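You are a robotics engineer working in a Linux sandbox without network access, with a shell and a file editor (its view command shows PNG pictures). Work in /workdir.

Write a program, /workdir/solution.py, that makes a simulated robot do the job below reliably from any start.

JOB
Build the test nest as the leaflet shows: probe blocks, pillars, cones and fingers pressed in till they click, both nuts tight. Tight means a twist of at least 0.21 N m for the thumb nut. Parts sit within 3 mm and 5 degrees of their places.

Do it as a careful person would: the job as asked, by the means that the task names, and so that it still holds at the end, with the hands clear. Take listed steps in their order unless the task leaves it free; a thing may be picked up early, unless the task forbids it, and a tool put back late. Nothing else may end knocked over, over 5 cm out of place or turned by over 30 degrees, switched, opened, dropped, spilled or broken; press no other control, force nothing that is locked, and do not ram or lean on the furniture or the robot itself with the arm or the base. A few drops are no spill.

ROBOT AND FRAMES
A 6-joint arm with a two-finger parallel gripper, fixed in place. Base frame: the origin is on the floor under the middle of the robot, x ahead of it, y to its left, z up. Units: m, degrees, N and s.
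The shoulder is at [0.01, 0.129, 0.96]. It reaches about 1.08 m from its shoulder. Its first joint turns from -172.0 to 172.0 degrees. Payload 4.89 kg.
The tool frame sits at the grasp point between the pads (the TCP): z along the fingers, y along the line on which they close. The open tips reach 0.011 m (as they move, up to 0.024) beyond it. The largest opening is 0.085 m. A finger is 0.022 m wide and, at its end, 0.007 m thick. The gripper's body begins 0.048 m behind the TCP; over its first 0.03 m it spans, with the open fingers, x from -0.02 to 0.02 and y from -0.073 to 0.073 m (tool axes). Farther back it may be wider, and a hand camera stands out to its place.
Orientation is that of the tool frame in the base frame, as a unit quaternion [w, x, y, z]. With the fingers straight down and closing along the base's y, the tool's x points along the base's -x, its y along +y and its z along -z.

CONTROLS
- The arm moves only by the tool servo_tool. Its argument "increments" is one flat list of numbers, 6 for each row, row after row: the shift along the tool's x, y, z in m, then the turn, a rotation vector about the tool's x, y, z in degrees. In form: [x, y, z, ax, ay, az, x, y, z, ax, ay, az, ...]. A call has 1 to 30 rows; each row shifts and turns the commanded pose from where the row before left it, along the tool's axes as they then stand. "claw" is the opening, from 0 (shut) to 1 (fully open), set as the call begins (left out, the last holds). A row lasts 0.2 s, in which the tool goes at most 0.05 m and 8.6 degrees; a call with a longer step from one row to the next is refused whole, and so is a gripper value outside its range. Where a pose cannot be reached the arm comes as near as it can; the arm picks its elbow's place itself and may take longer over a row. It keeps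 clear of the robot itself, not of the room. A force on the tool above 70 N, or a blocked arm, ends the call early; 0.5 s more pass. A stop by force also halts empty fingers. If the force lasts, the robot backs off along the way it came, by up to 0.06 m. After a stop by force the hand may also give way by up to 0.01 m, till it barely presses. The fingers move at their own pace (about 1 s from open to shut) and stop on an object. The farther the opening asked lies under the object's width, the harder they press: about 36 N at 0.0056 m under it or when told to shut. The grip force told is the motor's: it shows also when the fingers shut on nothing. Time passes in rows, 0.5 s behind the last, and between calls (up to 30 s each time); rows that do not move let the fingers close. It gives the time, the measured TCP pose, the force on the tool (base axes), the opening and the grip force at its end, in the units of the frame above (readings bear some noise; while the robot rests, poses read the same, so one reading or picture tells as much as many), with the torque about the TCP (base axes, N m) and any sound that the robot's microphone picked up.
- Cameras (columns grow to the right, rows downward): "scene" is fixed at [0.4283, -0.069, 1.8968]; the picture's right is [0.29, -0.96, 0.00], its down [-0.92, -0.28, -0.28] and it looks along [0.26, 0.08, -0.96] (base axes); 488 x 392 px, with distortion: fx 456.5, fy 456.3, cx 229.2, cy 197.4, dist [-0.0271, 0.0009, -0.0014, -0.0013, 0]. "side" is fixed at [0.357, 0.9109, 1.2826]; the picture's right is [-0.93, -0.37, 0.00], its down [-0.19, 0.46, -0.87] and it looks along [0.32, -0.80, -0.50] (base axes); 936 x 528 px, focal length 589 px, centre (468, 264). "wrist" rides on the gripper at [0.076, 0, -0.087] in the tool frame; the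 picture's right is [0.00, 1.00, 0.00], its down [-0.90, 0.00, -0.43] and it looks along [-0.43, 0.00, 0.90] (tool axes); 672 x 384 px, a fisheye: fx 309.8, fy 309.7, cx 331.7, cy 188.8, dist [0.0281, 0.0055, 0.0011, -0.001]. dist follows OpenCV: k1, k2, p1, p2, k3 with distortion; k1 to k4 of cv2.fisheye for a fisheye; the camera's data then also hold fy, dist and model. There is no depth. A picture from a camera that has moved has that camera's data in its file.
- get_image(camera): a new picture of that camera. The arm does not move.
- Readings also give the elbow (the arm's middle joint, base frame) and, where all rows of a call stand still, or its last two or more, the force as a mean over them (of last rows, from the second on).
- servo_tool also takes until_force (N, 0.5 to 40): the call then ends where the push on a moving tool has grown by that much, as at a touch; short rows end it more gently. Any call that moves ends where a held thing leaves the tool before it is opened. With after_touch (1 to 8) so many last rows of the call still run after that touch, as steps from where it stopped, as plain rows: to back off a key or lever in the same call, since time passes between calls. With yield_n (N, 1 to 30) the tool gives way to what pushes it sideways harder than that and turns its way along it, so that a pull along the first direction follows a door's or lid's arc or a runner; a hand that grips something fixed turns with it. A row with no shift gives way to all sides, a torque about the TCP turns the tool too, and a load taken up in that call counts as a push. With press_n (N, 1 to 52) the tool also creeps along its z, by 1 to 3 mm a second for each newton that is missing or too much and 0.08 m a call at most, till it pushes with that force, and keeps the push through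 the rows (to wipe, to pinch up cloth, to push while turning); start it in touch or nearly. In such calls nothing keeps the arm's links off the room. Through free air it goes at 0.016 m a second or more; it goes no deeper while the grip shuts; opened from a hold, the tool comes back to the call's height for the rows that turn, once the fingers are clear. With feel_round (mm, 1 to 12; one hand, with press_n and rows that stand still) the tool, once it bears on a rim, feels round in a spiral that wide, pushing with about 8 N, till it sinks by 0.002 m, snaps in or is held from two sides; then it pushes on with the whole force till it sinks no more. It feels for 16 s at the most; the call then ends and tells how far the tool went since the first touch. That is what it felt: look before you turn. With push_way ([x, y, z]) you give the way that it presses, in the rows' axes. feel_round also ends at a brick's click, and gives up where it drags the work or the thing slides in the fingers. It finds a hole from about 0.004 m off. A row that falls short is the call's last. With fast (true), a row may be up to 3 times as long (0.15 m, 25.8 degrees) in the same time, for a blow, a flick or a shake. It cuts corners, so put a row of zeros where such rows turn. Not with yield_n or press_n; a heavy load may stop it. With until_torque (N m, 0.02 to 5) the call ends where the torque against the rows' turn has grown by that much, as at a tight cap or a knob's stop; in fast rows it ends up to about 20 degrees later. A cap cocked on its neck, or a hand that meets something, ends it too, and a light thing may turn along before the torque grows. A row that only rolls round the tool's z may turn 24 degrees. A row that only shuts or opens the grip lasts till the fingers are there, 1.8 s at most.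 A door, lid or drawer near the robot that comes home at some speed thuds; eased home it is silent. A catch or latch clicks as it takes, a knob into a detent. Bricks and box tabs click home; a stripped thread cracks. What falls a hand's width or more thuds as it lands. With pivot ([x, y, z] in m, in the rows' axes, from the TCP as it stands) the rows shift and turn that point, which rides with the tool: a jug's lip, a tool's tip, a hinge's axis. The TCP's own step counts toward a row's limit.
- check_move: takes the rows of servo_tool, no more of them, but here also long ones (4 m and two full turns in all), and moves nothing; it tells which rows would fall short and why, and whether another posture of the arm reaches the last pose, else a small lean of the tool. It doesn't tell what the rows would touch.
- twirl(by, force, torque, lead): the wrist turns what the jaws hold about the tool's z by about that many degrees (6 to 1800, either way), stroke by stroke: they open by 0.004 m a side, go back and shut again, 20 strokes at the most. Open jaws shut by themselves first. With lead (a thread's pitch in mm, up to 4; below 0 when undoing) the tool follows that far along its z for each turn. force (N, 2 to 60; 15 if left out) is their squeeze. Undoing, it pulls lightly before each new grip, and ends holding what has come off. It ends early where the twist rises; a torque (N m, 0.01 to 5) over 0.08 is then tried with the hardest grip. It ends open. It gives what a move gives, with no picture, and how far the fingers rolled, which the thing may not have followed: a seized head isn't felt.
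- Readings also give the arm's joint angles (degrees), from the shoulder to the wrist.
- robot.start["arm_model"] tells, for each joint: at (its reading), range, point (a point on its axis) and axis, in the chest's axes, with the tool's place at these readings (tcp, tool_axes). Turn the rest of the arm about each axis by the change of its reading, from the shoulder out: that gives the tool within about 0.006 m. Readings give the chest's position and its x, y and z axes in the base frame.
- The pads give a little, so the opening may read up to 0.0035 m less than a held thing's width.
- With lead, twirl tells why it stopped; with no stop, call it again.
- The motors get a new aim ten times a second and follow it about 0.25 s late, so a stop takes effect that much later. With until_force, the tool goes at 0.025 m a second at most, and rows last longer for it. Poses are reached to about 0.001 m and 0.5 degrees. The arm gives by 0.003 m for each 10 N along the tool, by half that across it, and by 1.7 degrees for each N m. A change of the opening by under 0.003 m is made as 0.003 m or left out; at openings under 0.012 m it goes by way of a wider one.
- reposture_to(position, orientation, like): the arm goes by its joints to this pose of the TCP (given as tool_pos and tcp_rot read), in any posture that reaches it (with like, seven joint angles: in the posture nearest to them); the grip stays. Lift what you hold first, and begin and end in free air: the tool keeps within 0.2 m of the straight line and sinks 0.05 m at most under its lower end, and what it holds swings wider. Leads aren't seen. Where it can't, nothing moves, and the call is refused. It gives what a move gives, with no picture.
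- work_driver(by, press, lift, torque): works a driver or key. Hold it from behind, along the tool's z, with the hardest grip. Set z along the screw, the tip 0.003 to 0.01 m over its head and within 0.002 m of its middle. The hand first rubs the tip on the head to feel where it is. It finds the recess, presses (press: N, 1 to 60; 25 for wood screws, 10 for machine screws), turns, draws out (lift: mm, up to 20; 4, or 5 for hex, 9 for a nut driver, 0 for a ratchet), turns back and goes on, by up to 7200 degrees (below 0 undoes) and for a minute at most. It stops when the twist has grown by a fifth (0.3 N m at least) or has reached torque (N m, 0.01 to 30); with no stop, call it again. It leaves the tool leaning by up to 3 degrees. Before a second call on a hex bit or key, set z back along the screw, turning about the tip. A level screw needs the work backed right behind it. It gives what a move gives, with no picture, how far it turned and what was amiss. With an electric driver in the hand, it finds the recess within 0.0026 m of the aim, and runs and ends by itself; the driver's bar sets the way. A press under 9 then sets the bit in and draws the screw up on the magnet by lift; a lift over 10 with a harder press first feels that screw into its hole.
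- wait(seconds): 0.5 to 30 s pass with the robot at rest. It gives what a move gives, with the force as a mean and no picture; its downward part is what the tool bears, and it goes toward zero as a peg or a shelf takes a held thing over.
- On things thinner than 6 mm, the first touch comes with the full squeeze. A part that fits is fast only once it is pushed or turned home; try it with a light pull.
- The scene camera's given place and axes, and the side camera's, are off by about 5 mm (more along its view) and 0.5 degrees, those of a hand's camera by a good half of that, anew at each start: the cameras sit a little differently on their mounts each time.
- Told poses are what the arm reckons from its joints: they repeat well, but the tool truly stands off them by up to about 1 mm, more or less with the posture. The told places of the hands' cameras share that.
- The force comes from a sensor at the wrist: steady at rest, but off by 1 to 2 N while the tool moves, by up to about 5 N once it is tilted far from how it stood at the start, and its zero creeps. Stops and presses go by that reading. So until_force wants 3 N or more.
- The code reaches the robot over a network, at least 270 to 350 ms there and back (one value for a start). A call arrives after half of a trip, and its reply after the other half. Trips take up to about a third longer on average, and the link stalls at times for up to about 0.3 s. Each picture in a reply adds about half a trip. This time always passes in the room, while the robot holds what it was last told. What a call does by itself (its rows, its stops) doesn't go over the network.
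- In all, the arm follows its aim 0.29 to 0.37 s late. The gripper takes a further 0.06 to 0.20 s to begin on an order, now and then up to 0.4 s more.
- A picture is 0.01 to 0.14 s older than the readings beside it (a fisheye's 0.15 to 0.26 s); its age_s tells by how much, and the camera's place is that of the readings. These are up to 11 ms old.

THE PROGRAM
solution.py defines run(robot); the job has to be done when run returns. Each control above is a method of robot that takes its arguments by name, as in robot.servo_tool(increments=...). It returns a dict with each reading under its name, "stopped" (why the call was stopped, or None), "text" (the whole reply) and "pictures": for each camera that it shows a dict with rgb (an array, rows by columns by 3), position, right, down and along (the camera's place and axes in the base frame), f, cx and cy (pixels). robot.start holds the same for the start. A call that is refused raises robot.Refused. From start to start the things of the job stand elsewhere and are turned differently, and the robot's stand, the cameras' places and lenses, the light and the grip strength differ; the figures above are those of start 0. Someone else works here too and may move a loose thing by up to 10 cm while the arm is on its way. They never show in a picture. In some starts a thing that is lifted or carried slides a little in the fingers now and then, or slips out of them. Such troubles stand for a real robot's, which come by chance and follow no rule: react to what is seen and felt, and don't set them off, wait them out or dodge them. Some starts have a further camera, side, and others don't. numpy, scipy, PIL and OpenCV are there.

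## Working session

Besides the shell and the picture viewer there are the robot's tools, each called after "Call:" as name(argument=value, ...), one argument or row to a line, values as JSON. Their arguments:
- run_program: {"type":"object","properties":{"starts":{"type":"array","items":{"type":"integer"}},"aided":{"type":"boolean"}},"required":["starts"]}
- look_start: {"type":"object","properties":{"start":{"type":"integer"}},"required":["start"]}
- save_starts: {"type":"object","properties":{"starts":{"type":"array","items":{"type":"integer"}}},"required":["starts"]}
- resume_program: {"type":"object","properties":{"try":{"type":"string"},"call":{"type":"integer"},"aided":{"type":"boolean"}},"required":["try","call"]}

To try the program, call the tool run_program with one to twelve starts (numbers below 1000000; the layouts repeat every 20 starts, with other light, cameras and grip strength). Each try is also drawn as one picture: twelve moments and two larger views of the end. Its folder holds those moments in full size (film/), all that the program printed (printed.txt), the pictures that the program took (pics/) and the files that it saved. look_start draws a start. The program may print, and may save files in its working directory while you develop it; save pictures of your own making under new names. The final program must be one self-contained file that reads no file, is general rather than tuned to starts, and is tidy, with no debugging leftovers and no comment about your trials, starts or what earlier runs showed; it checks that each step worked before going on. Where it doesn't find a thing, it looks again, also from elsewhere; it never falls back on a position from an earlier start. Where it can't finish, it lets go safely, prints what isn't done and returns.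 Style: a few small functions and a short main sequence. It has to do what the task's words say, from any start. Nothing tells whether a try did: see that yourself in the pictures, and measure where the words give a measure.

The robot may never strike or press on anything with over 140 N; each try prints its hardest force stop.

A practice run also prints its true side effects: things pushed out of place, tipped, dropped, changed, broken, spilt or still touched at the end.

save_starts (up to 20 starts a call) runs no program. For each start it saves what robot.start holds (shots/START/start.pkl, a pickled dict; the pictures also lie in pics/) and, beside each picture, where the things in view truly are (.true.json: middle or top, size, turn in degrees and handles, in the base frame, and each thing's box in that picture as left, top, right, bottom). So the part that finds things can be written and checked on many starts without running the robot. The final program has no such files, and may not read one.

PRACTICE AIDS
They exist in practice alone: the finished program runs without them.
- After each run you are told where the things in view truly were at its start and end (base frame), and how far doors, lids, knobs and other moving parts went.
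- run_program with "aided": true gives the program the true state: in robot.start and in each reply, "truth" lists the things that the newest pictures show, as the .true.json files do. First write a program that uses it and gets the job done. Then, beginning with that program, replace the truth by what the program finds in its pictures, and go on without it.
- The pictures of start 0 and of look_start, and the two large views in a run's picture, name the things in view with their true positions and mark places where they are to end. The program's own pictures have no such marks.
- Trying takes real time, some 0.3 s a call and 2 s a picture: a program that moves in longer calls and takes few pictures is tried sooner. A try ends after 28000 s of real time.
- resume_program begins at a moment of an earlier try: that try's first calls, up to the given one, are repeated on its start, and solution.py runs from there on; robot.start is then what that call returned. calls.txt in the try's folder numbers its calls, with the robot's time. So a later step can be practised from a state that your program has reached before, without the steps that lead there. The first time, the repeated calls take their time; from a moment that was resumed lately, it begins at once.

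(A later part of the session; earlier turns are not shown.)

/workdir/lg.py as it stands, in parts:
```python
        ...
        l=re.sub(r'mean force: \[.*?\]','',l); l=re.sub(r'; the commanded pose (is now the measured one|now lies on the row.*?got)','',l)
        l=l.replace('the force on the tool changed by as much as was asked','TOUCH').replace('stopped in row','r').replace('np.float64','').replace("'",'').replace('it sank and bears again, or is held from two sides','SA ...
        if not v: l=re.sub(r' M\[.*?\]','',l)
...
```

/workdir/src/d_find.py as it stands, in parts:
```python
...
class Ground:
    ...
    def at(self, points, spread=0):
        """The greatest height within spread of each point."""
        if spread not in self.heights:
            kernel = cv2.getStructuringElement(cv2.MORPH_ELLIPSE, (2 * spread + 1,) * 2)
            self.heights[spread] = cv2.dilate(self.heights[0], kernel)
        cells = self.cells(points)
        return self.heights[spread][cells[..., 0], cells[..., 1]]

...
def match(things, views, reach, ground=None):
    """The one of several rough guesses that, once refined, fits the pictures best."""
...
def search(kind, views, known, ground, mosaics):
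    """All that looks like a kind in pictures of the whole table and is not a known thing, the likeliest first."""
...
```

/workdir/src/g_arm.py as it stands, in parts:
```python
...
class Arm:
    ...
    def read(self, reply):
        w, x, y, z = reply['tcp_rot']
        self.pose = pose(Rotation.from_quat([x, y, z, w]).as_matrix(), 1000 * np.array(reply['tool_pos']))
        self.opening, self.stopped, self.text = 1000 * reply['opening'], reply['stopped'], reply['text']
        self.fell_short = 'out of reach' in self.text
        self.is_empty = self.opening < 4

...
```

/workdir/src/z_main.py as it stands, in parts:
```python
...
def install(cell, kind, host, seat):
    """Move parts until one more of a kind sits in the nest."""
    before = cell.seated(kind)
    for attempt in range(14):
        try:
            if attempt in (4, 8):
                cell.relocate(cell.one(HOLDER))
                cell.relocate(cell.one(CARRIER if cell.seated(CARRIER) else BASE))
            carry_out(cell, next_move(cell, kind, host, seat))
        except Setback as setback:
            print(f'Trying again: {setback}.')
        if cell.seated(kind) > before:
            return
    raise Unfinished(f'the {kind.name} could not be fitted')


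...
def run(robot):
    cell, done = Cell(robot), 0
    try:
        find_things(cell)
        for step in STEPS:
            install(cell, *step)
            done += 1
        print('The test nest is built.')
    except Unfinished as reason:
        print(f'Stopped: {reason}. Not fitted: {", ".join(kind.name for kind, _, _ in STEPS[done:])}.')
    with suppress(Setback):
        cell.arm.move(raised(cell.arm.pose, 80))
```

Call:
run_program(
  starts=[20,42,23,24,27,30,31,33,38,39,45,57],
  aided=true,
)

```text
start 20: the program ran to its end; ended at 3232 s after 1527 calls; force stops 0; side effects: none; picture: runs/015_start20/film.png
truly, at the start (base frame, m): nest base middle [0.768, 0.058, 0.8], turned 87.0 degrees; carrier plate middle [0.613, -0.346, 0.765], turned -123.0 degrees; reference board middle [0.833, -0.15, 0.764], turned -92.0 degrees; spacer sleeve middle [0.889, -0.442, 0.76], turned -172.0 degrees; spacer sleeve middle [0.928, -0.258, 0.76], turned -155.0 degrees; press bar middle [0.636, 0.062, 0.762], turned -90.0 degrees; red probe block middle [0.55, 0.274, 0.75], turned -127.0 degrees; blue probe block middle [0.525, 0.399, 0.749], turned -163.0 degrees; yellow probe block middle [0.878, 0.246, 0.752], turned 115.0 degrees; support pillar middle [0.56, 0.335, 0.747], turned 92.0 degrees; support pillar middle [0.73, 0.482, 0.747], turned 169.0 degrees; support pillar middle [0.693, 0.483, 0.747], turned -25.0 degrees; support pillar middle [0.528, 0.218, 0.747], turned -149.0 degrees; guide cone middle [0.643, 0.511, 0.746], turned -155.0 degrees; guide cone middle [0.589, 0.507, 0.746], turned -166.0 degrees; guide cone middle [0.555, 0.144, 0.746], turned -72.0 degrees
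truly, at the end (base frame, m): nest base middle [0.768, 0.058, 0.8], turned 87.0 degrees; carrier plate middle [0.768, 0.058, 0.801], turned 87.0 degrees; reference board middle [0.834, -0.15, 0.764], turned -92.0 degrees; spacer sleeve middle [0.889, -0.442, 0.76], turned -172.0 degrees; spacer sleeve middle [0.928, -0.258, 0.76], turned -155.0 degrees; press bar middle [0.636, 0.062, 0.762], turned -90.0 degrees; red probe block middle [0.749, 0.019, 0.773], turned 87.0 degrees; blue probe block middle [0.796, 0.056, 0.773], turned 87.0 degrees; yellow probe block middle [0.748, 0.093, 0.773], turned 87.0 degrees; support pillar middle [0.707, -0.017, 0.769], turned -50.0 degrees; support pillar middle [0.823, -0.023, 0.769], turned 11.0 degrees; support pillar middle [0.714, 0.138, 0.769], turned -134.0 degrees; support pillar middle [0.83, 0.133, 0.769], turned -152.0 degrees; guide cone middle [0.831, 0.095, 0.8], turned -65.0 degrees; guide cone middle [0.705, 0.021, 0.8], turned 86.0 degrees; guide cone middle [0.735, -0.01, 0.8], turned 112.0 degrees
step 12 end

start 42: the program ran to its end; ended at 3745 s after 1327 calls; force stops 0; side effects: none; picture: runs/015_start42/film.png
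truly, at the start (base frame, m): nest base middle [0.779, -0.034, 0.8], turned -176.0 degrees; carrier plate middle [0.632, -0.325, 0.771], turned 95.0 degrees; reference board middle [0.842, -0.265, 0.764], turned 88.0 degrees; spacer sleeve middle [0.72, -0.485, 0.76], turned 144.0 degrees; spacer sleeve middle [0.889, -0.437, 0.76], turned 92.0 degrees; press bar middle [0.56, -0.007, 0.746], turned 90.0 degrees; red probe block middle [0.709, 0.391, 0.75], turned -90.0 degrees; blue probe block middle [0.735, 0.104, 0.749], turned -94.0 degrees; yellow probe block middle [0.649, 0.431, 0.752], turned 136.0 degrees; support pillar middle [0.786, 0.402, 0.747], turned -4.0 degrees; support pillar middle [0.873, 0.12, 0.747], turned -56.0 degrees; support pillar middle [0.62, 0.14, 0.747], turned -2.0 degrees; support pillar middle [0.863, 0.345, 0.747], turned -54.0 degrees; guide cone middle [0.619, 0.38, 0.746], turned -2.0 degrees; guide cone middle [0.667, 0.117, 0.746], turned 83.0 degrees; guide cone middle [0.632, 0.103, 0.746], turned -158.0 degrees
truly, at the end (base frame, m): nest base middle [0.779, -0.034, 0.8], turned -176.0 degrees; carrier plate middle [0.779, -0.033, 0.801], turned -176.0 degrees; reference board middle [0.779, -0.032, 0.803], turned -175.0 degrees; spacer sleeve middle [0.877, -0.027, 0.814], turned -163.0 degrees; spacer sleeve middle [0.681, -0.04, 0.815], turned 102.0 degrees; press bar middle [0.78, -0.033, 0.84], turned -176.0 degrees; red probe block middle [0.82, -0.049, 0.773], turned -176.0 degrees; blue probe block middle [0.777, -0.006, 0.773], turned 4.0 degrees; yellow probe block middle [0.747, -0.058, 0.773], turned 4.0 degrees; support pillar middle [0.853, 0.03, 0.769], turned -123.0 degrees; support pillar middle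 [0.861, -0.086, 0.769], turned -121.0 degrees; support pillar middle [0.705, -0.097, 0.769], turned -113.0 degrees; support pillar middle [0.697, 0.019, 0.769], turned -152.0 degrees; guide cone middle [0.851, -0.058, 0.801], turned 130.0 degrees; guide cone middle [0.708, -0.008, 0.801], turned 61.0 degrees; guide cone middle [0.735, 0.025, 0.8], turned 89.0 degrees
step 17 end

start 23: the program ran to its end; ended at 2032 s after 760 calls; force stops 0; side effects: none; picture: runs/015_start23/film.png
truly, at the start (base frame, m): nest base middle [0.745, 0.084, 0.8], turned -93.0 degrees; carrier plate middle [0.619, -0.174, 0.771], turned -85.0 degrees; reference board middle [0.819, -0.125, 0.764], turned -102.0 degrees; spacer sleeve middle [0.897, -0.318, 0.76], turned 63.0 degrees; spacer sleeve middle [0.899, -0.269, 0.76], turned -70.0 degrees; press bar middle [0.614, 0.103, 0.762], turned -95.0 degrees; red probe block middle [0.849, 0.252, 0.753], turned -18.0 degrees; blue probe block middle [0.526, 0.314, 0.749], turned 84.0 degrees; yellow probe block middle [0.958, 0.401, 0.752], turned 96.0 degrees; support pillar middle [0.544, 0.256, 0.747], turned -171.0 degrees; support pillar middle [0.864, 0.382, 0.747], turned 43.0 degrees; support pillar middle [0.689, 0.235, 0.747], turned -1.0 degrees; support pillar middle [0.881, 0.269, 0.747], turned 142.0 degrees; guide cone middle [0.782, 0.516, 0.746], turned 95.0 degrees; guide cone middle [0.55, 0.384, 0.746], turned -53.0 degrees; guide cone middle [0.544, 0.084, 0.746], turned -114.0 degrees
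truly, at the end (base frame, m): nest base middle [0.744, 0.083, 0.8], turned -94.0 degrees; carrier plate middle [0.745, 0.083, 0.801], turned -94.0 degrees; reference board middle [0.745, 0.083, 0.802], turned -93.0 degrees; spacer sleeve middle [0.751, 0.181, 0.814], turned 154.0 degrees; spacer sleeve middle [0.738, -0.015, 0.814], turned -11.0 degrees; press bar middle [0.744, 0.083, 0.84], turned -93.0 degrees; blue probe block middle [0.716, 0.085, 0.773], turned 86.0 degrees; yellow probe block middle [0.764, 0.048, 0.773], turned 86.0 degrees; support pillar middle [0.797, 0.002, 0.769], turned -83.0 degrees; support pillar middle [0.681, 0.009, 0.769], turned -35.0 degrees; support pillar middle [0.807, 0.158, 0.769], turned 147.0 degrees; guide cone middle [0.71, 0.016, 0.8], turned 145.0 degrees; guide cone middle [0.779, 0.15, 0.8], turned 178.0 degrees; guide cone middle [0.681, 0.047, 0.8], turned 88.0 degrees; guide cone middle [0.809, 0.119, 0.8], turned 158.0 degrees; thumb nut middle [0.751, 0.181, 0.853], turned -134.0 degrees
step 19 end

start 24: the program ran to its end; ended at 231 s after 130 calls; force stops 0; side effects: none; picture: runs/015_start24/film.png
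truly, at the start (base frame, m): nest base middle [0.621, -0.077, 0.8], turned -88.0 degrees; carrier plate middle [0.56, -0.334, 0.771], turned -93.0 degrees; reference board middle [0.716, -0.32, 0.764], turned -91.0 degrees; spacer sleeve middle [0.538, -0.511, 0.76], turned 139.0 degrees; spacer sleeve middle [0.637, -0.544, 0.76], turned 143.0 degrees; press bar middle [0.5, -0.07, 0.762], turned -90.0 degrees; red probe block middle [0.591, 0.086, 0.753], turned -92.0 degrees; blue probe block middle [0.83, 0.286, 0.749], turned -47.0 degrees; yellow probe block middle [0.764, -0.04, 0.752], turned 115.0 degrees; support pillar middle [0.441, 0.347, 0.747], turned 55.0 degrees; support pillar middle [0.463, 0.107, 0.747], turned 88.0 degrees; support pillar middle [0.785, 0.195, 0.747], turned 39.0 degrees; support pillar middle [0.546, 0.091, 0.747], turned -84.0 degrees; guide cone middle [0.765, 0.273, 0.746], turned -118.0 degrees; guide cone middle [0.744, 0.162, 0.746], turned -32.0 degrees; guide cone middle [0.423, 0.203, 0.746], turned -127.0 degrees
truly, at the end (base frame, m): nest base middle [0.621, -0.077, 0.8], turned -88.0 degrees; carrier plate middle [0.56, -0.334, 0.771], turned -93.0 degrees; reference board middle [0.716, -0.32, 0.764], turned -91.0 degrees; spacer sleeve middle [0.538, -0.511, 0.76], turned 139.0 degrees; spacer sleeve middle [0.637, -0.544, 0.76], turned 143.0 degrees; press bar middle [0.5, -0.07, 0.762], turned -90.0 degrees; red probe block middle [0.591, 0.086, 0.753], turned -92.0 degrees; blue probe block middle [0.83, 0.286, 0.749], turned -47.0 degrees; yellow probe block middle [0.764, -0.04, 0.752], turned 115.0 degrees; support pillar middle [0.441, 0.347, 0.747], turned 55.0 degrees; support pillar middle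 [0.463, 0.107, 0.747], turned 88.0 degrees; support pillar middle [0.785, 0.195, 0.747], turned 39.0 degrees; support pillar middle [0.546, 0.091, 0.747], turned -84.0 degrees; guide cone middle [0.765, 0.273, 0.746], turned -118.0 degrees; guide cone middle [0.744, 0.162, 0.746], turned -32.0 degrees; guide cone middle [0.423, 0.203, 0.746], turned -127.0 degrees
step -1 end

start 27: the program ran to its end; ended at 3226 s after 1346 calls; force stops 0; side effects: nest cone1 on the floor; picture: runs/015_start27/film.png
truly, at the start (base frame, m): nest base middle [0.655, -0.02, 0.8], turned -90.0 degrees; carrier plate middle [0.544, -0.299, 0.771], turned 88.0 degrees; reference board middle [0.734, -0.285, 0.764], turned -91.0 degrees; spacer sleeve middle [0.837, -0.511, 0.76], turned 8.0 degrees; spacer sleeve middle [0.778, -0.372, 0.749], turned -93.0 degrees; press bar middle [0.5, -0.02, 0.762], turned -90.0 degrees; red probe block middle [0.716, 0.387, 0.753], turned 75.0 degrees; blue probe block middle [0.495, 0.121, 0.749], turned -11.0 degrees; yellow probe block middle [0.665, 0.133, 0.754], turned -6.0 degrees; support pillar middle [0.79, 0.26, 0.747], turned -36.0 degrees; support pillar middle [0.544, 0.038, 0.747], turned -162.0 degrees; support pillar middle [0.447, -0.077, 0.747], turned 100.0 degrees; support pillar middle [0.453, 0.012, 0.747], turned 136.0 degrees; guide cone middle [0.543, 0.45, 0.746], turned -79.0 degrees; guide cone middle [0.59, 0.119, 0.746], turned 148.0 degrees; guide cone middle [0.775, 0.1, 0.746], turned -133.0 degrees
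truly, at the end (base frame, m): nest base middle [0.655, -0.02, 0.8], turned -90.0 degrees; carrier plate middle [0.656, -0.021, 0.801], turned -90.0 degrees; reference board middle [0.734, -0.285, 0.764], turned -91.0 degrees; spacer sleeve middle [0.837, -0.511, 0.76], turned 8.0 degrees; spacer sleeve middle [0.781, -0.374, 0.749], turned -78.0 degrees; press bar middle [0.5, -0.02, 0.762], turned -90.0 degrees; red probe block middle [0.673, 0.02, 0.773], turned 90.0 degrees; blue probe block middle [0.627, -0.02, 0.773], turned 90.0 degrees; yellow probe block middle [0.677, -0.054, 0.773], turned 90.0 degrees; support pillar middle [0.597, 0.058, 0.769], turned -59.0 degrees; support pillar middle [0.713, 0.058, 0.769], turned -77.0 degrees; support pillar middle [0.597, -0.098, 0.769], turned 121.0 degrees; support pillar middle [0.713, -0.098, 0.769], turned 77.0 degrees; guide cone middle [0.594, -0.061, 0.8], turned 118.0 degrees; guide cone middle [0.479, 0.019, 0.006], turned -160.0 degrees; guide cone middle [0.717, 0.019, 0.8], turned 140.0 degrees
step 11 end

start 30: the program ran to its end; ended at 1959 s after 884 calls; force stops 0; side effects: nest blue on the floor; picture: runs/015_start30/film.png
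truly, at the start (base frame, m): nest base middle [0.638, 0.106, 0.8], turned -78.0 degrees; carrier plate middle [0.483, -0.2, 0.771], turned -92.0 degrees; reference board middle [0.644, -0.115, 0.764], turned 82.0 degrees; spacer sleeve middle [0.451, -0.016, 0.76], turned 95.0 degrees; spacer sleeve middle [0.854, -0.184, 0.76], turned 170.0 degrees; press bar middle [0.45, 0.13, 0.762], turned -90.0 degrees; red probe block middle [0.406, 0.356, 0.753], turned -160.0 degrees; blue probe block middle [0.404, 0.489, 0.761], turned -94.0 degrees; yellow probe block middle [0.725, 0.418, 0.752], turned -164.0 degrees; support pillar middle [0.64, 0.537, 0.747], turned 45.0 degrees; support pillar middle [0.43, 0.58, 0.747], turned 104.0 degrees; support pillar middle [0.499, 0.565, 0.747], turned 110.0 degrees; support pillar middle [0.44, 0.268, 0.747], turned 139.0 degrees; guide cone middle [0.38, 0.329, 0.746], turned -99.0 degrees; guide cone middle [0.694, 0.429, 0.746], turned -109.0 degrees; guide cone middle [0.72, 0.299, 0.746], turned 31.0 degrees
truly, at the end (base frame, m): nest base middle [0.638, 0.106, 0.8], turned -78.0 degrees; carrier plate middle [0.482, -0.201, 0.771], turned -92.0 degrees; reference board middle [0.646, -0.113, 0.764], turned 83.0 degrees; spacer sleeve middle [0.451, -0.016, 0.76], turned 95.0 degrees; spacer sleeve middle [0.854, -0.184, 0.76], turned 170.0 degrees; press bar middle [0.45, 0.13, 0.762], turned -90.0 degrees; red probe block middle [0.646, 0.149, 0.773], turned 102.0 degrees; blue probe block middle [0.199, 0.427, 0.023], turned -4.0 degrees; yellow probe block middle [0.666, 0.078, 0.773], turned 102.0 degrees; support pillar middle [0.64, 0.537, 0.747], turned 45.0 degrees; support pillar middle [0.43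, 0.58, 0.747], turned 104.0 degrees; support pillar middle [0.499, 0.565, 0.747], turned 110.0 degrees; support pillar middle [0.44, 0.268, 0.747], turned 139.0 degrees; guide cone middle [0.38, 0.329, 0.746], turned -99.0 degrees; guide cone middle [0.694, 0.429, 0.746], turned -109.0 degrees; guide cone middle [0.72, 0.299, 0.746], turned 31.0 degrees
step 2 end

start 31: the program ran to its end; ended at 1525 s after 694 calls; force stops 0; side effects: none; picture: runs/015_start31/film.png
truly, at the start (base frame, m): nest base middle [0.805, -0.07, 0.8], turned -90.0 degrees; carrier plate middle [0.638, -0.332, 0.771], turned -71.0 degrees; reference board middle [0.829, -0.286, 0.764], turned -73.0 degrees; spacer sleeve middle [0.895, -0.598, 0.76], turned 129.0 degrees; spacer sleeve middle [0.793, -0.525, 0.76], turned 53.0 degrees; press bar middle [0.674, -0.076, 0.762], turned 92.0 degrees; red probe block middle [0.741, 0.343, 0.75], turned 31.0 degrees; blue probe block middle [0.811, 0.372, 0.749], turned 171.0 degrees; yellow probe block middle [0.596, 0.036, 0.752], turned -148.0 degrees; support pillar middle [0.607, 0.138, 0.747], turned 126.0 degrees; support pillar middle [0.581, 0.078, 0.747], turned 57.0 degrees; support pillar middle [0.92, 0.145, 0.747], turned 175.0 degrees; support pillar middle [0.907, -0.111, 0.747], turned 82.0 degrees; guide cone middle [0.588, 0.253, 0.746], turned -172.0 degrees; guide cone middle [0.604, 0.167, 0.746], turned -98.0 degrees; guide cone middle [0.95, 0.221, 0.746], turned 67.0 degrees
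truly, at the end (base frame, m): nest base middle [0.805, -0.07, 0.8], turned -90.0 degrees; carrier plate middle [0.638, -0.332, 0.771], turned -71.0 degrees; reference board middle [0.829, -0.286, 0.764], turned -73.0 degrees; spacer sleeve middle [0.895, -0.598, 0.76], turned 129.0 degrees; spacer sleeve middle [0.793, -0.525, 0.76], turned 53.0 degrees; press bar middle [0.674, -0.076, 0.762], turned 92.0 degrees; red probe block middle [0.823, -0.03, 0.773], turned 90.0 degrees; blue probe block middle [0.777, -0.071, 0.773], turned 90.0 degrees; yellow probe block middle [0.827, -0.104, 0.773], turned 90.0 degrees; support pillar middle [0.607, 0.138, 0.747], turned 126.0 degrees; support pillar middle [0.747, 0.008, 0.769], turned -25.0 degrees; support pillar middle [0.863, -0.148, 0.769], turned -123.0 degrees; support pillar middle [0.863, 0.008, 0.769], turned -2.0 degrees; guide cone middle [0.588, 0.253, 0.746], turned -172.0 degrees; guide cone middle [0.604, 0.167, 0.746], turned -98.0 degrees; guide cone middle [0.95, 0.221, 0.746], turned 67.0 degrees
step 6 end

start 33: the program ran to its end; ended at 2791 s after 1196 calls; force stops 0; side effects: nest cone2 on the floor; picture: runs/015_start33/film.png
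truly, at the start (base frame, m): nest base middle [0.698, -0.086, 0.8], turned -93.0 degrees; carrier plate middle [0.595, -0.355, 0.771], turned -90.0 degrees; reference board middle [0.766, -0.311, 0.764], turned -72.0 degrees; spacer sleeve middle [0.792, -0.42, 0.768], turned 155.0 degrees; spacer sleeve middle [0.497, -0.271, 0.76], turned 106.0 degrees; press bar middle [0.535, -0.098, 0.761], turned -99.0 degrees; red probe block middle [0.822, 0.085, 0.75], turned 113.0 degrees; blue probe block middle [0.884, 0.238, 0.749], turned 172.0 degrees; yellow probe block middle [0.685, 0.14, 0.767], turned -90.0 degrees; support pillar middle [0.729, 0.087, 0.747], turned -15.0 degrees; support pillar middle [0.599, 0.061, 0.747], turned -132.0 degrees; support pillar middle [0.852, 0.165, 0.747], turned -1.0 degrees; support pillar middle [0.645, 0.332, 0.747], turned 163.0 degrees; guide cone middle [0.9, 0.297, 0.746], turned -41.0 degrees; guide cone middle [0.486, 0.267, 0.746], turned 108.0 degrees; guide cone middle [0.497, 0.184, 0.746], turned 113.0 degrees
truly, at the end (base frame, m): nest base middle [0.698, -0.086, 0.8], turned -93.0 degrees; carrier plate middle [0.698, -0.086, 0.801], turned -93.0 degrees; reference board middle [0.766, -0.311, 0.764], turned -72.0 degrees; spacer sleeve middle [0.792, -0.42, 0.768], turned 155.0 degrees; spacer sleeve middle [0.497, -0.271, 0.76], turned 106.0 degrees; press bar middle [0.535, -0.098, 0.761], turned -99.0 degrees; red probe block middle [0.718, -0.047, 0.773], turned 87.0 degrees; blue probe block middle [0.67, -0.084, 0.773], turned 87.0 degrees; yellow probe block middle [0.718, -0.121, 0.773], turned -93.0 degrees; support pillar middle [0.759, -0.011, 0.769], turned 27.0 degrees; support pillar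 middle [0.636, -0.161, 0.769], turned -82.0 degrees; support pillar middle [0.644, -0.005, 0.769], turned -109.0 degrees; guide cone middle [0.761, -0.049, 0.8], turned 147.0 degrees; guide cone middle [0.731, -0.019, 0.8], turned 93.0 degrees; guide cone middle [0.631, -0.254, 0.006], turned 58.0 degrees; thumb nut middle [0.836, -0.166, 0.747], turned -69.0 degrees
step 11 end

start 38: the program ran to its end; ended at 2727 s after 1108 calls; force stops 0; side effects: none; picture: runs/015_start38/film.png
truly, at the start (base frame, m): nest base middle [0.616, 0.078, 0.8], turned -85.0 degrees; carrier plate middle [0.488, -0.21, 0.771], turned -86.0 degrees; reference board middle [0.659, -0.136, 0.764], turned -82.0 degrees; spacer sleeve middle [0.902, -0.268, 0.76], turned 5.0 degrees; spacer sleeve middle [0.553, -0.372, 0.76], turned 103.0 degrees; press bar middle [0.408, 0.042, 0.755], turned 92.0 degrees; red probe block middle [0.78, 0.328, 0.75], turned -5.0 degrees; blue probe block middle [0.434, 0.462, 0.767], turned -139.0 degrees; yellow probe block middle [0.48, 0.585, 0.752], turned -119.0 degrees; support pillar middle [0.376, 0.49, 0.747], turned 132.0 degrees; support pillar middle [0.515, 0.511, 0.747], turned 126.0 degrees; support pillar middle [0.405, 0.219, 0.747], turned 60.0 degrees; support pillar middle [0.698, 0.234, 0.747], turned -173.0 degrees; guide cone middle [0.756, 0.411, 0.746], turned 48.0 degrees; guide cone middle [0.499, -0.034, 0.746], turned -154.0 degrees; guide cone middle [0.453, 0.206, 0.746], turned -16.0 degrees
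truly, at the end (base frame, m): nest base middle [0.62, 0.125, 0.8], turned -90.0 degrees; carrier plate middle [0.62, 0.125, 0.801], turned -90.0 degrees; reference board middle [0.659, -0.136, 0.764], turned -82.0 degrees; spacer sleeve middle [0.902, -0.268, 0.76], turned 5.0 degrees; spacer sleeve middle [0.553, -0.372, 0.76], turned 103.0 degrees; press bar middle [0.408, 0.042, 0.755], turned 92.0 degrees; red probe block middle [0.638, 0.165, 0.773], turned 90.0 degrees; blue probe block middle [0.592, 0.125, 0.773], turned 90.0 degrees; yellow probe block middle [0.642, 0.091, 0.773], turned 90.0 degrees; support pillar middle [0.678, 0.203, 0.769], turned 16.0 degrees; support pillar middle [0.562, 0.203, 0.769], turned -37.0 degrees; support pillar middle [0.678, 0.047, 0.769], turned 83.0 degrees; support pillar middle [0.562, 0.047, 0.769], turned -38.0 degrees; guide cone middle [0.681, 0.165, 0.8], turned 15.0 degrees; guide cone middle [0.458, 0.377, 0.769], turned 82.0 degrees; guide cone middle [0.449, 0.369, 0.762], turned 150.0 degrees
step 10 end

start 39: the program ran to its end; ended at 2556 s after 980 calls; force stops 0; side effects: none; picture: runs/015_start39/film.png
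truly, at the start (base frame, m): nest base middle [0.639, -0.091, 0.8], turned -87.0 degrees; carrier plate middle [0.439, -0.362, 0.771], turned -110.0 degrees; reference board middle [0.654, -0.296, 0.764], turned -83.0 degrees; spacer sleeve middle [0.794, -0.396, 0.76], turned -67.0 degrees; spacer sleeve middle [0.579, -0.459, 0.76], turned -157.0 degrees; press bar middle [0.407, -0.105, 0.746], turned -90.0 degrees; red probe block middle [0.407, 0.261, 0.753], turned 163.0 degrees; blue probe block middle [0.503, 0.061, 0.749], turned 131.0 degrees; yellow probe block middle [0.583, 0.07, 0.752], turned -21.0 degrees; support pillar middle [0.702, 0.323, 0.747], turned -64.0 degrees; support pillar middle [0.385, 0.212, 0.747], turned -42.0 degrees; support pillar middle [0.402, 0.342, 0.747], turned -89.0 degrees; support pillar middle [0.745, 0.224, 0.747], turned 57.0 degrees; guide cone middle [0.412, 0.391, 0.746], turned -56.0 degrees; guide cone middle [0.664, 0.378, 0.746], turned -141.0 degrees; guide cone middle [0.436, 0.062, 0.746], turned -105.0 degrees
truly, at the end (base frame, m): nest base middle [0.639, -0.091, 0.8], turned -87.0 degrees; carrier plate middle [0.638, -0.091, 0.801], turned -87.0 degrees; reference board middle [0.638, -0.092, 0.802], turned -87.0 degrees; spacer sleeve middle [0.644, -0.189, 0.814], turned -124.0 degrees; spacer sleeve middle [0.633, 0.006, 0.814], turned -109.0 degrees; press bar middle [0.639, -0.091, 0.84], turned -87.0 degrees; red probe block middle [0.654, -0.05, 0.773], turned 93.0 degrees; blue probe block middle [0.611, -0.093, 0.773], turned 93.0 degrees; yellow probe block middle [0.663, -0.124, 0.773], turned -87.0 degrees; support pillar middle [0.692, -0.01, 0.769], turned -85.0 degrees; support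 pillar middle [0.585, -0.172, 0.769], turned -158.0 degrees; support pillar middle [0.577, -0.017, 0.769], turned -40.0 degrees; support pillar middle [0.701, -0.166, 0.769], turned 75.0 degrees; guide cone middle [0.698, -0.048, 0.8], turned 65.0 degrees; guide cone middle [0.665, -0.021, 0.8], turned 37.0 degrees; guide cone middle [0.612, -0.162, 0.8], turned 57.0 degrees
step 19 end

start 45: the program ran to its end; ended at 2189 s after 811 calls; force stops 0; side effects: none; picture: runs/015_start45/film.png
truly, at the start (base frame, m): nest base middle [0.717, 0.026, 0.8], turned -86.0 degrees; carrier plate middle [0.573, -0.29, 0.771], turned -78.0 degrees; reference board middle [0.757, -0.186, 0.764], turned -10.0 degrees; spacer sleeve middle [0.85, -0.295, 0.76], turned -93.0 degrees; spacer sleeve middle [0.907, -0.356, 0.76], turned 152.0 degrees; press bar middle [0.539, 0.039, 0.755], turned -90.0 degrees; red probe block middle [0.685, 0.385, 0.767], turned -90.0 degrees; blue probe block middle [0.563, 0.502, 0.749], turned -145.0 degrees; yellow probe block middle [0.85, 0.415, 0.752], turned 131.0 degrees; support pillar middle [0.54, 0.187, 0.747], turned -104.0 degrees; support pillar middle [0.507, 0.29, 0.747], turned 75.0 degrees; support pillar middle [0.501, 0.215, 0.747], turned -7.0 degrees; support pillar middle [0.858, 0.221, 0.747], turned -40.0 degrees; guide cone middle [0.841, 0.185, 0.746], turned -56.0 degrees; guide cone middle [0.799, 0.181, 0.746], turned 58.0 degrees; guide cone middle [0.851, 0.356, 0.746], turned -76.0 degrees
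truly, at the end (base frame, m): nest base middle [0.717, 0.026, 0.8], turned -86.0 degrees; carrier plate middle [0.717, 0.026, 0.801], turned -87.0 degrees; reference board middle [0.717, 0.026, 0.802], turned -87.0 degrees; spacer sleeve middle [0.711, 0.123, 0.814], turned -29.0 degrees; spacer sleeve middle [0.723, -0.072, 0.814], turned -48.0 degrees; press bar middle [0.717, 0.026, 0.84], turned -86.0 degrees; red probe block middle [0.732, 0.067, 0.773], turned -86.0 degrees; blue probe block middle [0.689, 0.024, 0.773], turned 94.0 degrees; yellow probe block middle [0.741, -0.007, 0.773], turned 94.0 degrees; support pillar middle [0.654, 0.1, 0.769], turned -124.0 degrees; support pillar middle [0.78, -0.048, 0.769], turned 54.0 degrees; support pillar middle [0.77, 0.107, 0.769], turned -134.0 degrees; support pillar middle [0.664, -0.056, 0.769], turned -48.0 degrees; guide cone middle [0.743, 0.097, 0.8], turned 67.0 degrees; guide cone middle [0.658, -0.018, 0.8], turned 38.0 degrees; guide cone middle [0.691, -0.045, 0.8], turned 94.0 degrees
step 19 end

start 57: the program ran to its end; ended at 1321 s after 579 calls; force stops 0; side effects: none; picture: runs/015_start57/film.png
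truly, at the start (base frame, m): nest base middle [0.778, 0.006, 0.8], turned -92.0 degrees; carrier plate middle [0.65, -0.26, 0.771], turned -88.0 degrees; reference board middle [0.868, -0.208, 0.764], turned -66.0 degrees; spacer sleeve middle [0.779, -0.366, 0.76], turned -88.0 degrees; spacer sleeve middle [0.991, -0.29, 0.76], turned -48.0 degrees; press bar middle [0.646, 0.006, 0.762], turned -83.0 degrees; red probe block middle [0.925, 0.153, 0.75], turned 170.0 degrees; blue probe block middle [0.677, 0.488, 0.749], turned 110.0 degrees; yellow probe block middle [0.915, 0.019, 0.752], turned -127.0 degrees; support pillar middle [0.745, 0.179, 0.747], turned -118.0 degrees; support pillar middle [0.587, 0.17, 0.747], turned -94.0 degrees; support pillar middle [0.901, 0.229, 0.747], turned -139.0 degrees; support pillar middle [0.655, 0.189, 0.747], turned 176.0 degrees; guide cone middle [0.685, 0.158, 0.746], turned 50.0 degrees; guide cone middle [0.966, 0.341, 0.746], turned -121.0 degrees; guide cone middle [0.584, 0.005, 0.746], turned -43.0 degrees
truly, at the end (base frame, m): nest base middle [0.777, 0.006, 0.8], turned -91.0 degrees; carrier plate middle [0.777, 0.006, 0.801], turned -91.0 degrees; reference board middle [0.868, -0.208, 0.764], turned -66.0 degrees; spacer sleeve middle [0.779, -0.366, 0.76], turned -88.0 degrees; spacer sleeve middle [0.991, -0.29, 0.76], turned -48.0 degrees; press bar middle [0.646, 0.006, 0.762], turned -83.0 degrees; red probe block middle [0.796, 0.046, 0.773], turned -91.0 degrees; blue probe block middle [0.749, 0.007, 0.773], turned 89.0 degrees; yellow probe block middle [0.798, -0.028, 0.773], turned 89.0 degrees; support pillar middle [0.833, -0.073, 0.769], turned 2.0 degrees; support pillar middle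 [0.837, 0.083, 0.769], turned -71.0 degrees; support pillar middle [0.721, 0.086, 0.769], turned 33.0 degrees; guide cone middle [0.685, 0.158, 0.746], turned 50.0 degrees; guide cone middle [0.966, 0.341, 0.746], turned -121.0 degrees; guide cone middle [0.584, 0.005, 0.746], turned -43.0 degrees; guide cone middle [0.73, 0.472, 0.746], turned -28.0 degrees
step 7 end
```

```bash
cd /workdir; cat > an.py <<'EOF'
"""an.py RUNPREFIX [N]: anomalies only"""
import sys,re,glob
N=int(sys.argv[2]) if len(sys.argv)>2 else 14
for f in sorted(glob.glob(f'/workdir/runs/{sys.argv[1]}*/out.txt')):
    out=[];st='S';pic=0;moves=0
    def add(tag,s):
        key=re.sub(r'[-\d.]+| ','',s)
        for o in out:
            if o[0]==st and o[1]==key: o[3]+=1; return
        out.append([st,key,tag+' '+re.sub(r' +',' ',s),1])
    for l in open(f):
        l=l.rstrip()
        if l.startswith('STEP'): st=l.split()[1]; continue
        m=re.search(r' p(\d+) ',l)
        if m and not l.startswith('   '): pic=m.group(1)
        c=re.match(r'   [.-] (c\d+)',l); tag=f'{st}/p{pic}'
        if l.startswith('  move'): moves+=1
        if l.startswith('END'): end=l[4:]+f' moves{moves}'
        elif l.startswith('  survey') and st!='S': add(tag,'SURVEY')
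        elif l.startswith('  inspect'):
            if l.endswith('None'): add(tag,'lost '+re.sub(r'\.\d','',l[l.index(' ',11):l.index(']')+1]))
            else:
                a,b=[list(map(float,x.split())) for x in re.findall(r'\[(.*?)\]',l)]
                d=sum((x-y)**2 for x,y in zip(a,b))**.5
                if d>15 or float(l[-4:])<.55: add(tag,'moved%.0f '%d+re.sub(r'\.\d(?=[ \]])','',l[l.index('->')+3:]))
        elif l.startswith('  aim'):
            a=list(map(float,re.search(r'\[(.*?)\]',l).group(1).split()))
            if sum(x*x for x in a[:3])>3.5**2: add(tag,'slid %s '%a[:3]+l[l.index('sc'):l.index(' T ')])
        elif c:
            if "'press_n': 25" in l and 'heard' not in l: add(tag,'noclick')
            for k in re.findall(r'leant on something, up to \d+ N|blocked \(.*?\)|out of reach|left the tool|heard: (?!snap)[^|]*|force on the tool (?!changed)[^|;]*|gave up[^|;]*|slid[^|;]*|drag[^|;]*',l)[:1]: add(tag,c.group(1)+' '+k.strip())
        elif not l.startswith(' ') and 'left the tool' not in l and 'is built' not in l: add(tag,'>> '+l.replace('Trying again: ','').split('Not fitted')[0][:90])
    print('==',f.split('/')[-2][-7:],end,'|','; '.join(o[2]+(f' x{o[3]}' if o[3]>1 else '') for o in out[:N]),'...'*(len(out)>N))
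EOF
python an.py 015 13
```

```text
== start20 step 12 t3231 real5202 cpu330 end moves57 | 3/p58 c230 left the tool; 3/p60 moved26 pillar [593 341 761] tilt90 yaw-121 sc0.87; 4/p78 slid [0.6, 5.5, -2.4] sc0.06>0.75; 4/p82 lost base [767 59 750]; 5/p90 c385 left the tool; 5/p92 moved21 pillar [714 485 746] tilt90 yaw-12 sc0.81; 7/p110 slid [2.2, 0.1, -4.5] sc0.24>0.43; 8/p117 c519 left the tool x2; 8/p119 moved58 cone [709 309 760] tilt90 yaw-109 sc0.95 x2; 8/p124 >> the fingers shut to 0.0 mm on the cone. x2; 10/p144 >> the fingers shut to 0.0 mm on the cone.; 10/p146 lost cone [911 426 746] x4; 10/p154 moved90 cone [604 427 764] tilt0 yaw-1 sc0.90 ...
== start23 step 19 t2031 real4277 cpu128 end moves41 | 0/p29 slid [0.0, -2.9, 2.3] sc0.72>0.78; 1/p37 >> the fingers shut to 0.0 mm on the yellow block.; 1/p39 moved90 yellow block [907 325 751] tilt90 yaw4 sc0.71; 1/p46 noclick; 5/p84 lost base [744 82 750]; 12/p134 slid [0.5, 2.4, -3.5] sc0.42>0.46; 12/p136 lost board [744 82 794] 
== start24 step -1 t231 real555 cpu30 end moves0 | S/p0 >> Looking again: the base was not found. x3; S/p0 >> Stopped: the base, the holder and the leaflet were not all found.  
== start27 step 11 t3225 real5037 cpu463 end moves50 | S/p0 >> Looking again: the base was not found.; 1/p58 >> the fingers shut to 32.0 mm on the yellow block.; 8/p113 moved176 cone [597 135. 754] tilt90 yaw156 sc0.45; 8/p113 >> the fingers stopped 6 mm short of the cone.; 8/p123 c502 heard: thud; 8/p123 c503 left the tool; 10/p137 moved190 cone [519 308 761] tilt90 yaw35 sc0.93 x20; 10/p140 lost cone [503. 325 765. ] x8; 10/p166 SURVEY x2; 10/p170 >> the fingers shut to 0.0 mm on the cone. x6; 10/p176 >> the fingers stopped 11 mm short of the cone. x4; 11/p245 moved10 cone [ 771 -375 763] tilt90 yaw3 sc0.49 x16; 11/p245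 >> the fingers shut to 0.0 mm on the cone. x6 ...
== start30 step 2 t1959 real3400 cpu425 end moves23 | 0/p31 moved18 red block [585 466 765] tilt90 yaw-89 sc0.89 x2; 0/p34 c100 left the tool; 2/p60 c224 left the tool; 2/p60 c225 heard: thud; 2/p62 lost blue block [469 382 763. ] x29; 2/p80 SURVEY x8; 2/p84 >> the fingers shut to 0.0 mm on the blue block. x13; 2/p152 moved173 blue block [ 581 -129 750] tilt180 yaw-61 sc0.45 x13; 2/p316 >> Stopped: the blue block could not be fitted.  
== start31 step 6 t1524 real2579 cpu205 end moves26 | 2/p47 slid [0.0, 0.2, -4.2] sc0.05>0.62; 6/p73 >> the fingers stopped 5 mm short of the pillar. x10; 6/p77 >> the fingers stopped 8 mm short of the cone.; 6/p99 SURVEY x4; 6/p101 moved78 pillar [625 698 747] tilt90 yaw171 sc0.54 x10; 6/p105 lost base [805 -71 750] x2; 6/p109 lost pillar [ 567 -520 746]; 6/p167 >> no free way leads there. x3; 6/p209 >> Stopped: the pillar could not be fitted.  
== start33 step 11 t2791 real4363 cpu422 end moves51 | 4/p69 lost base [697 -86 750]; 9/p112 c499 left the tool x2; 9/p116 c516 heard: thud, thud; 9/p118 lost cone [549. 271 763. ]; 9/p136 SURVEY; 10/p148 >> the fingers shut to 0.0 mm on the cone. x2; 10/p150 lost cone [782 341 745] x4; 10/p154 moved210 cone [ 744 -226. 761. ] tilt90 yaw-157 sc0.44 x7; 10/p158 >> the fingers stopped 10 mm short of the cone. x3; 10/p192 SURVEY; 11/p200 moved203 cone [718 721 746. ] tilt90 yaw-73 sc0.44 x24; 11/p200 >> the fingers stopped 10 mm short of the cone. x6; 11/p202 lost cone [718 721 746. ] x15 ...
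== start38 step 10 t2727 real5619 cpu281 end moves42 | 8/p87 lost cone [456 385 765. ] x2; 8/p92 >> the fingers stopped 13 mm short of the cone. x2; 8/p108 moved28 cone [439 403. 761. ] tilt90 yaw-108 sc0.87; 9/p121 lost cone [437 128 743] x3; 9/p125 moved197 cone [437 31 745] tilt90 yaw-74 sc0.48; 9/p147 SURVEY; 10/p155 lost cone [438 122 742] x14; 10/p161 moved146 cone [552 179 799] tilt90 yaw179 sc0.47 x8; 10/p161 >> the fingers shut to 0.0 mm on the cone. x3; 10/p185 SURVEY x2; 10/p187 c719 left the tool; 10/p190 >> the fingers stopped 5 mm short of the cone.; 10/p194 lost carrier plate [617 77 790. ] x2 ...
== start39 step 19 t2556 real5218 cpu221 end moves46 | S/p0 >> Looking again: the leaflet was not found.; 0/p49 moved19 red block [578 266 765] tilt90 yaw-93 sc0.89; 1/p58 >> the fingers shut to 31.9 mm on the yellow block. x2; 1/p64 lost yellow block [749 219 757]; 1/p82 SURVEY x2; 8/p181 slid [-1.4, 0.4, -4.0] sc0.02>0.18; 10/p189 moved70 cone [437 -88 760] tilt91 yaw87 sc0.50 x3; 10/p189 >> the fingers shut to 0.0 mm on the cone.; 10/p191 lost cone [ 434 -119 745] x2; 10/p195 >> the fingers stopped 17 mm short of the cone.; 11/p210 moved93 cone [433 58 745] tilt90 yaw-104 sc0.77; 12/p217 slid [0.4, 2.2, -3.3] sc0.45>0.47; 12/p219 lost board [637 -91 794] 
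== start42 step 17 t3744 real8013 cpu373 end moves57 | 8/p96 lost cone [606 285 765. ]; 8/p101 moved26 cone [598 260 761] tilt90 yaw-135 sc0.88 x2; 8/p102 slid [-0.2, 4.8, 0.3] sc0.08>0.37; 9/p117 moved64 cone [648 328 766] tilt87 yaw129 sc0.89 x9; 9/p117 c535 left the tool; 9/p121 lost cone [494 287 758] x4; 9/p123 >> the fingers stopped 17 mm short of the cone. x4; 9/p157 >> the fingers shut to 0.0 mm on the cone.; 9/p183 SURVEY; 10/p194 moved121 cone [476 -22 761] tilt89 yaw-177 sc0.59 x13; 10/p194 >> the fingers shut to 0.0 mm on the cone. x4; 10/p206 >> the fingers stopped 7 mm short of the cone. x2; 10/p222 lost cone [787 645 752. ] x2 ...
== start45 step 19 t2189 real4666 cpu155 end moves42 | 5/p67 c275 left the tool; 5/p69 lost pillar [653 100 769. ]; 5/p87 SURVEY; 5/p94 moved0 base [717 26 750] tilt0 yaw-86 sc0.43; 12/p149 lost board [717 26 794]; 14/p154 c660 left the tool; 14/p156 moved125 sleeve [ 930 -333 749] tilt90 yaw-88 sc0.66; 15/p170 moved1 press bar [718 27 839] tilt0 yaw-86 sc0.54 
== start57 step 7 t1320 real2445 cpu154 end moves24 | 1/p37 >> the fingers shut to 0.0 mm on the yellow block.; 1/p39 moved59 yellow block [917 -40. 751] tilt90 yaw143 sc0.79; 4/p74 lost base [779 6 750]; 7/p101 c456 left the tool; 7/p103 moved22 carrier plate [778 5 788] tilt0 yaw-91 sc0.65; 7/p103 >> the carrier plate has slipped out.; 7/p123 SURVEY x3; 7/p159 >> Stopped: no carrier plate can be taken.  
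```

```bash
cd /workdir; f(){ grep -B$3 -A$4 " $2 t" runs/015_start$1/out.txt | sed -e 's/np.float64//; s/ M\[[^]]*\]//; s/mean force: \[[^]]*\]//; s/; the commanded pose.*//; s/  */ /g' | cut -c1-190; echo; }; f 27 c502 9 1; f 30 c224 7 1; f 33 c516 6 0; f 33 c499 3 0; grep -h "left the tool" -B3 runs/015*/out.txt | grep -c "left the tool;"
```

```text
 . c494 t1159 n14 p[529.3 264.2 813.8] F[-1.2, 1.0, -0.2] o18.8 
 - c495 t1163 n11 {'until_force': 5} p[529. 264.3 782.5] F[-1.3, 0.9, 1.4] o18.8 
 - c496 t1165 n3 {'claw': 0.0} p[528.9 264.3 782.6] F[-1.5, 1.1, 0.3] o11.9 
 . c497 t1166 n2 p[529.1 264.6 827.1] F[-1.2, 0.5, -0.5] o11.9 
 . c498 t1172 n21 p[509.2 297.1 797.3] F[2.8, 0.4, 20.5] o11.6 
 aim p123 held [ 0. 2.4 -0.1 -0. 0. 0. ] sc0.11>0.13 T [509.5 296.4 770.7]
 truth guide cone [-0.7 0.9 -1.6] tilt 4 size [0.012, 0.012, 0.026]
 . c500 t1174 n1 p[510.2 296.1 782.4] F[3.6, 0.4, 22.1] o11.6 
 - c501 t1175 n4 {'until_force': 4} p[510. 297.3 776.6] F[4.1, 2.6, -1.9] o0.0 stopped in row 4: the force on the tool changed by as much as was asked
 - c502 t1177 n3 {'claw': 0.0} p[510. 296.8 777.1] F[3.1, 4.2, 0.1] o0.0 | heard: thud
 - c503 t1179 n13 p[510.6 285.6 801.2] F[3.3, 0.9, -2.2] o0.0 stopped in row 3: the held thing left the tool

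 truth blue probe block [0.9 1. 1.8] tilt 0 size [0.046, 0.018, 0.041]
 move blue block set_down goal [ 44.8 -60.9 9. ] up0.0 w46 worth0.86 short0.0 spread5 pick tilt40 cam-0.6 slant50 at [416.7 487. 775.3]
 - c219 t512 n3 {'claw': (53.0)} p[345.2 490.1 828.2] F[0.2, 0.4, 1.2] o53.1 
 . c220 t516 n13 p[416.3 487.3 807.4] F[1.5, -0.4, -0.2] o53.1 
 - c221 t519 n11 {'until_force': 5} p[417.4 486.8 775.2] F[1.3, 0.9, 0.0] o53.1 
 - c222 t521 n3 {'claw': 0.0} p[417.4 486.8 775.3] F[1.3, 0.5, 0.0] o45.9 
 . c223 t523 n2 p[417.2 487. 820.1] F[1.2, 1.9, -1.0] o45.9 
 - c224 t527 n23 p[484. 388.6 823.5] F[1.2, 0.7, 1.7] o0.0 stopped in row 18: the held thing left the tool
 - c225 t529 n3 {'claw': 0.0} p[484. 388.6 823.5] F[1.7, 0.7, 1.4] o0.0 | heard: thud

 - c510 t1158 n3 {'claw': (19.0)} p[613.9 268.8 830.3] F[-1.9, -0.7, 1.3] o18.8 
 . c511 t1161 n8 p[557.9 242.8 814. ] F[-0.1, 0.3, 0.5] o18.8 
 - c512 t1164 n11 {'until_force': 5} p[557.4 243.4 782.8] F[-0.1, -0.1, 0.7] o18.8 
 - c513 t1166 n3 {'claw': 0.0} p[558.4 243.1 782.7] F[0.2, 0.5, 0.9] o11.6 
 . c514 t1168 n2 p[557.4 243.3 826.7] F[-0.1, 0.3, 0.6] o11.6 
 - c515 t1172 n21 p[557.2 288.8 821.6] F[0.8, -0.7, 3.2] o0.0 stopped in row 15: the held thing left the tool
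 - c516 t1174 n3 {'claw': 0.0} p[557.2 288.6 821.5] F[1.3, -0.8, 3.4] o0.0 | heard: thud, thud

 - c496 t1134 n11 {'until_force': 5} p[580.2 215.4 781.8] F[0.1, -0.1, 0.8] o18.8 
 - c497 t1136 n3 {'claw': 0.0} p[580.2 215.5 781.9] F[0.2, 0.1, 2.0] o11.6 
 . c498 t1137 n2 p[580. 215.5 827. ] F[0.3, 0.5, 1.1] o11.6 
 - c499 t1141 n22 p[580.1 260.5 799.7] F[0.3, -1.0, 1.9] o0.0 stopped in row 10: the held thing left the tool

28
```

```bash
cd /workdir; cat > mv.py <<'EOF'
"""mv.py RUNPREFIX KIND|slip: one line for each move"""
import sys,re,glob,numpy as np
for f in sorted(glob.glob(f'/workdir/runs/{sys.argv[1]}*/out.txt')):
    txt=open(f).read(); parts=txt.split('\n  move ')[1:]; out=[]
    for p in parts:
        head=p.split('\n')[0]; body=p.split('\n  inspect')[0]; nxt=re.search(r'\n  inspect p(\d+) .*? -> (.*)',p)
        g=re.search(r"t(\d+) n3 \{'claw': 0.0\} p\[(.*?)\].* o([\d.]+)",body)
        if 'shut to 0.0' in p or 'short of' in p: continue
        slip=re.search(r"t(\d+) n(\d+) (.*?) p\[(.*?)\].*stopped in row (\d+): the held",body)
        if sys.argv[2]=='slip' and not slip or sys.argv[2]!='slip' and not head.startswith(sys.argv[2]): continue
        h=re.match(r'(\w+).* (\w+) goal.*up(\S+) (\w*) ?w(\d+) worth(\S+) short(\S+).*tilt(\d+).*slant(\d+)',head).groups()
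        kind={'set_down':'S' if h[2]=='1.0' else 'L'}.get(h[1],'P')
        s=f'{kind}' if kind!='S' and not slip else f'{h[0][:4]} {kind} w{h[4]} q{h[5]} s{h[6]}'
        if slip: s+=f' SLIP +{int(slip.group(1))-int(g.group(1))}s row{slip.group(5)}/{slip.group(2)} at[{" ".join("%.0f"%float(x) for x in slip.group(4).split())}]'
        if (slip or kind=='S') and nxt:
            s+=' p'+nxt.group(1)+'>'+re.sub(r'\.\d*(?=[ \]])| yaw.*|^[a-z ]+','',nxt.group(2)) if slip or 'tilt0' not in nxt.group(2) else ' ok'
        if kind=='S':
            F=[float(x.split(',')[2]) for x in re.findall(r'F\[(.*?)\]',body)]; s+=' press'*("'press_n': 10" in body)+(' F%.0f'%max(F))*(max(F)>7)
        out.append(re.sub(' +',' ',s))
    print(f.split('/')[-2][-2:],' | '.join(out))
EOF
python mv.py 015 cone | sed 's/cone //g'; python mv.py 015 slip
```

```text
20 S w12 q0.07 s3.3 ok | P w12 q0.54 s0.0 SLIP +4s row5/13 at[685 257 856] p119>[709 309 760] tilt90 | S w12 q0.07 s3.3 p124>[803 333 819] tilt90 press | S w12 q0.07 s3.3 ok press F7 | P | S w12 q0.07 s3.3 ok | P | P | L | S w12 q0.07 s3.3 p183>[808 308 827] tilt90 press | S w12 q0.07 s3.3 SLIP +1s row2/2 at[601 387 833] p201>[604 386 765 ] tilt0 F9 | P
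23 S w12 q0.07 s3.3 ok | P | L | S w12 q0.07 s3.3 ok | P | S w12 q0.07 s3.3 ok | P | L | S w12 q0.07 s3.3 ok | P
24 
27 L | S w12 q0.07 s3.3 p113>[597 135 754] tilt90 press | L | S w12 q0.07 s3.3 SLIP +14s row3/13 at[511 286 801] p125>[542 447 745] tilt90 F22 | S w12 q0.07 s3.3 ok press F20 | P | S w12 q0.07 s3.3 ok | P | S w12 q0.07 s3.3 p140>None press F8 | P | P
30 
31 
33 L | S w12 q0.07 s3.3 ok | P | L | S w12 q0.07 s3.3 SLIP +5s row10/22 at[580 260 800] p114>[563 240 761] tilt90 | S w12 q0.06 s3.3 SLIP +6s row15/21 at[557 289 822] p118>None | S w12 q0.07 s3.3 ok F9 | P | S w12 q0.07 s3.3 ok F8 | P
38 L | S w12 q0.07 s3.3 p87>None press | S w12 q0.07 s3.3 ok press F11 | S w12 q0.07 s3.3 p103>None press F9 | S w12 q0.07 s3.3 p108>[439 403 761 ] tilt90 press F20 | L | S w12 q0.07 s3.3 ok F25 | P | S w12 q0.07 s3.3 ok | P | L w27 q0.67 s0.0 SLIP +11s row4/4 at[584 26 887] p190>[440 43 746 ] tilt90 | S w12 q0.07 s3.3 p201>[450 424 760] tilt90 | S w12 q0.07 s3.3 ok press | P | P | P | P | P | P | P
39 S w12 q0.06 s3.3 ok | P | S w12 q0.06 s3.3 ok | P | L | S w12 q0.07 s3.3 ok | P | S w12 q0.07 s3.3 ok | P
42 L | S w12 q0.07 s3.3 p96>None press | S w12 q0.07 s3.3 p101>[598 260 761] tilt90 press F10 | S w12 q0.07 s3.3 ok press F26 | S w12 q0.07 s3.3 ok press F36 | P | S w12 q0.06 s3.3 p117>[648 328 766] tilt87 press | S w12 q0.37 s2.7 SLIP +4s row6/23 at[634 321 807] p119>[494 287 758] tilt90 | L | S w12 q0.07 s3.3 p139>[612 280 761 ] tilt90 press F18 | L | S w12 q0.07 s3.3 p155>None press | L | S w12 q0.07 s3.3 ok press F12 | P | P | S w12 q0.07 s3.3 ok press | P
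45 S w12 q0.07 s3.3 ok | P | L | S w12 q0.07 s3.3 ok | P | L | S w12 q0.07 s3.3 ok | P | L | S w12 q0.07 s3.3 ok | P
57 
20 pill L w34 q0.20 s0.0 SLIP +4s row7/10 at[618 357 809] p60>[593 341 761] tilt90 | pill L w34 q0.64 s0.0 SLIP +1s row2/2 at[731 488 809] p92>[714 485 746] tilt90 | cone P w12 q0.54 s0.0 SLIP +4s row5/13 at[685 257 856] p119>[709 309 760] tilt90 | cone S w12 q0.07 s3.3 SLIP +1s row2/2 at[601 387 833] p201>[604 386 765 ] tilt0 F9
23 
24 
27 cone S w12 q0.07 s3.3 SLIP +14s row3/13 at[511 286 801] p125>[542 447 745] tilt90 F22
30 red P w32 q1.00 s0.0 SLIP +4s row6/16 at[643 309 896] p36>[617 365 764] tilt90 | blue L w46 q0.86 s0.0 SLIP +6s row18/23 at[484 389 824] p62>None
31 
33 cone S w12 q0.07 s3.3 SLIP +5s row10/22 at[580 260 800] p114>[563 240 761] tilt90 | cone S w12 q0.06 s3.3 SLIP +6s row15/21 at[557 289 822] p118>None
38 cone L w27 q0.67 s0.0 SLIP +11s row4/4 at[584 26 887] p190>[440 43 746 ] tilt90
39 
42 cone S w12 q0.37 s2.7 SLIP +4s row6/23 at[634 321 807] p119>[494 287 758] tilt90
45 pill P w14 q1.00 s0.0 SLIP +4s row7/7 at[653 100 813] p69>None | slee P w20 q0.99 s0.0 SLIP +4s row5/12 at[861 -230 902] p156>[ 930 -333 749] tilt90
57 carr P w37 q1.00 s4.5 SLIP +51s row1/1 at[713 10 818] p103>[778 5 788] tilt0
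```

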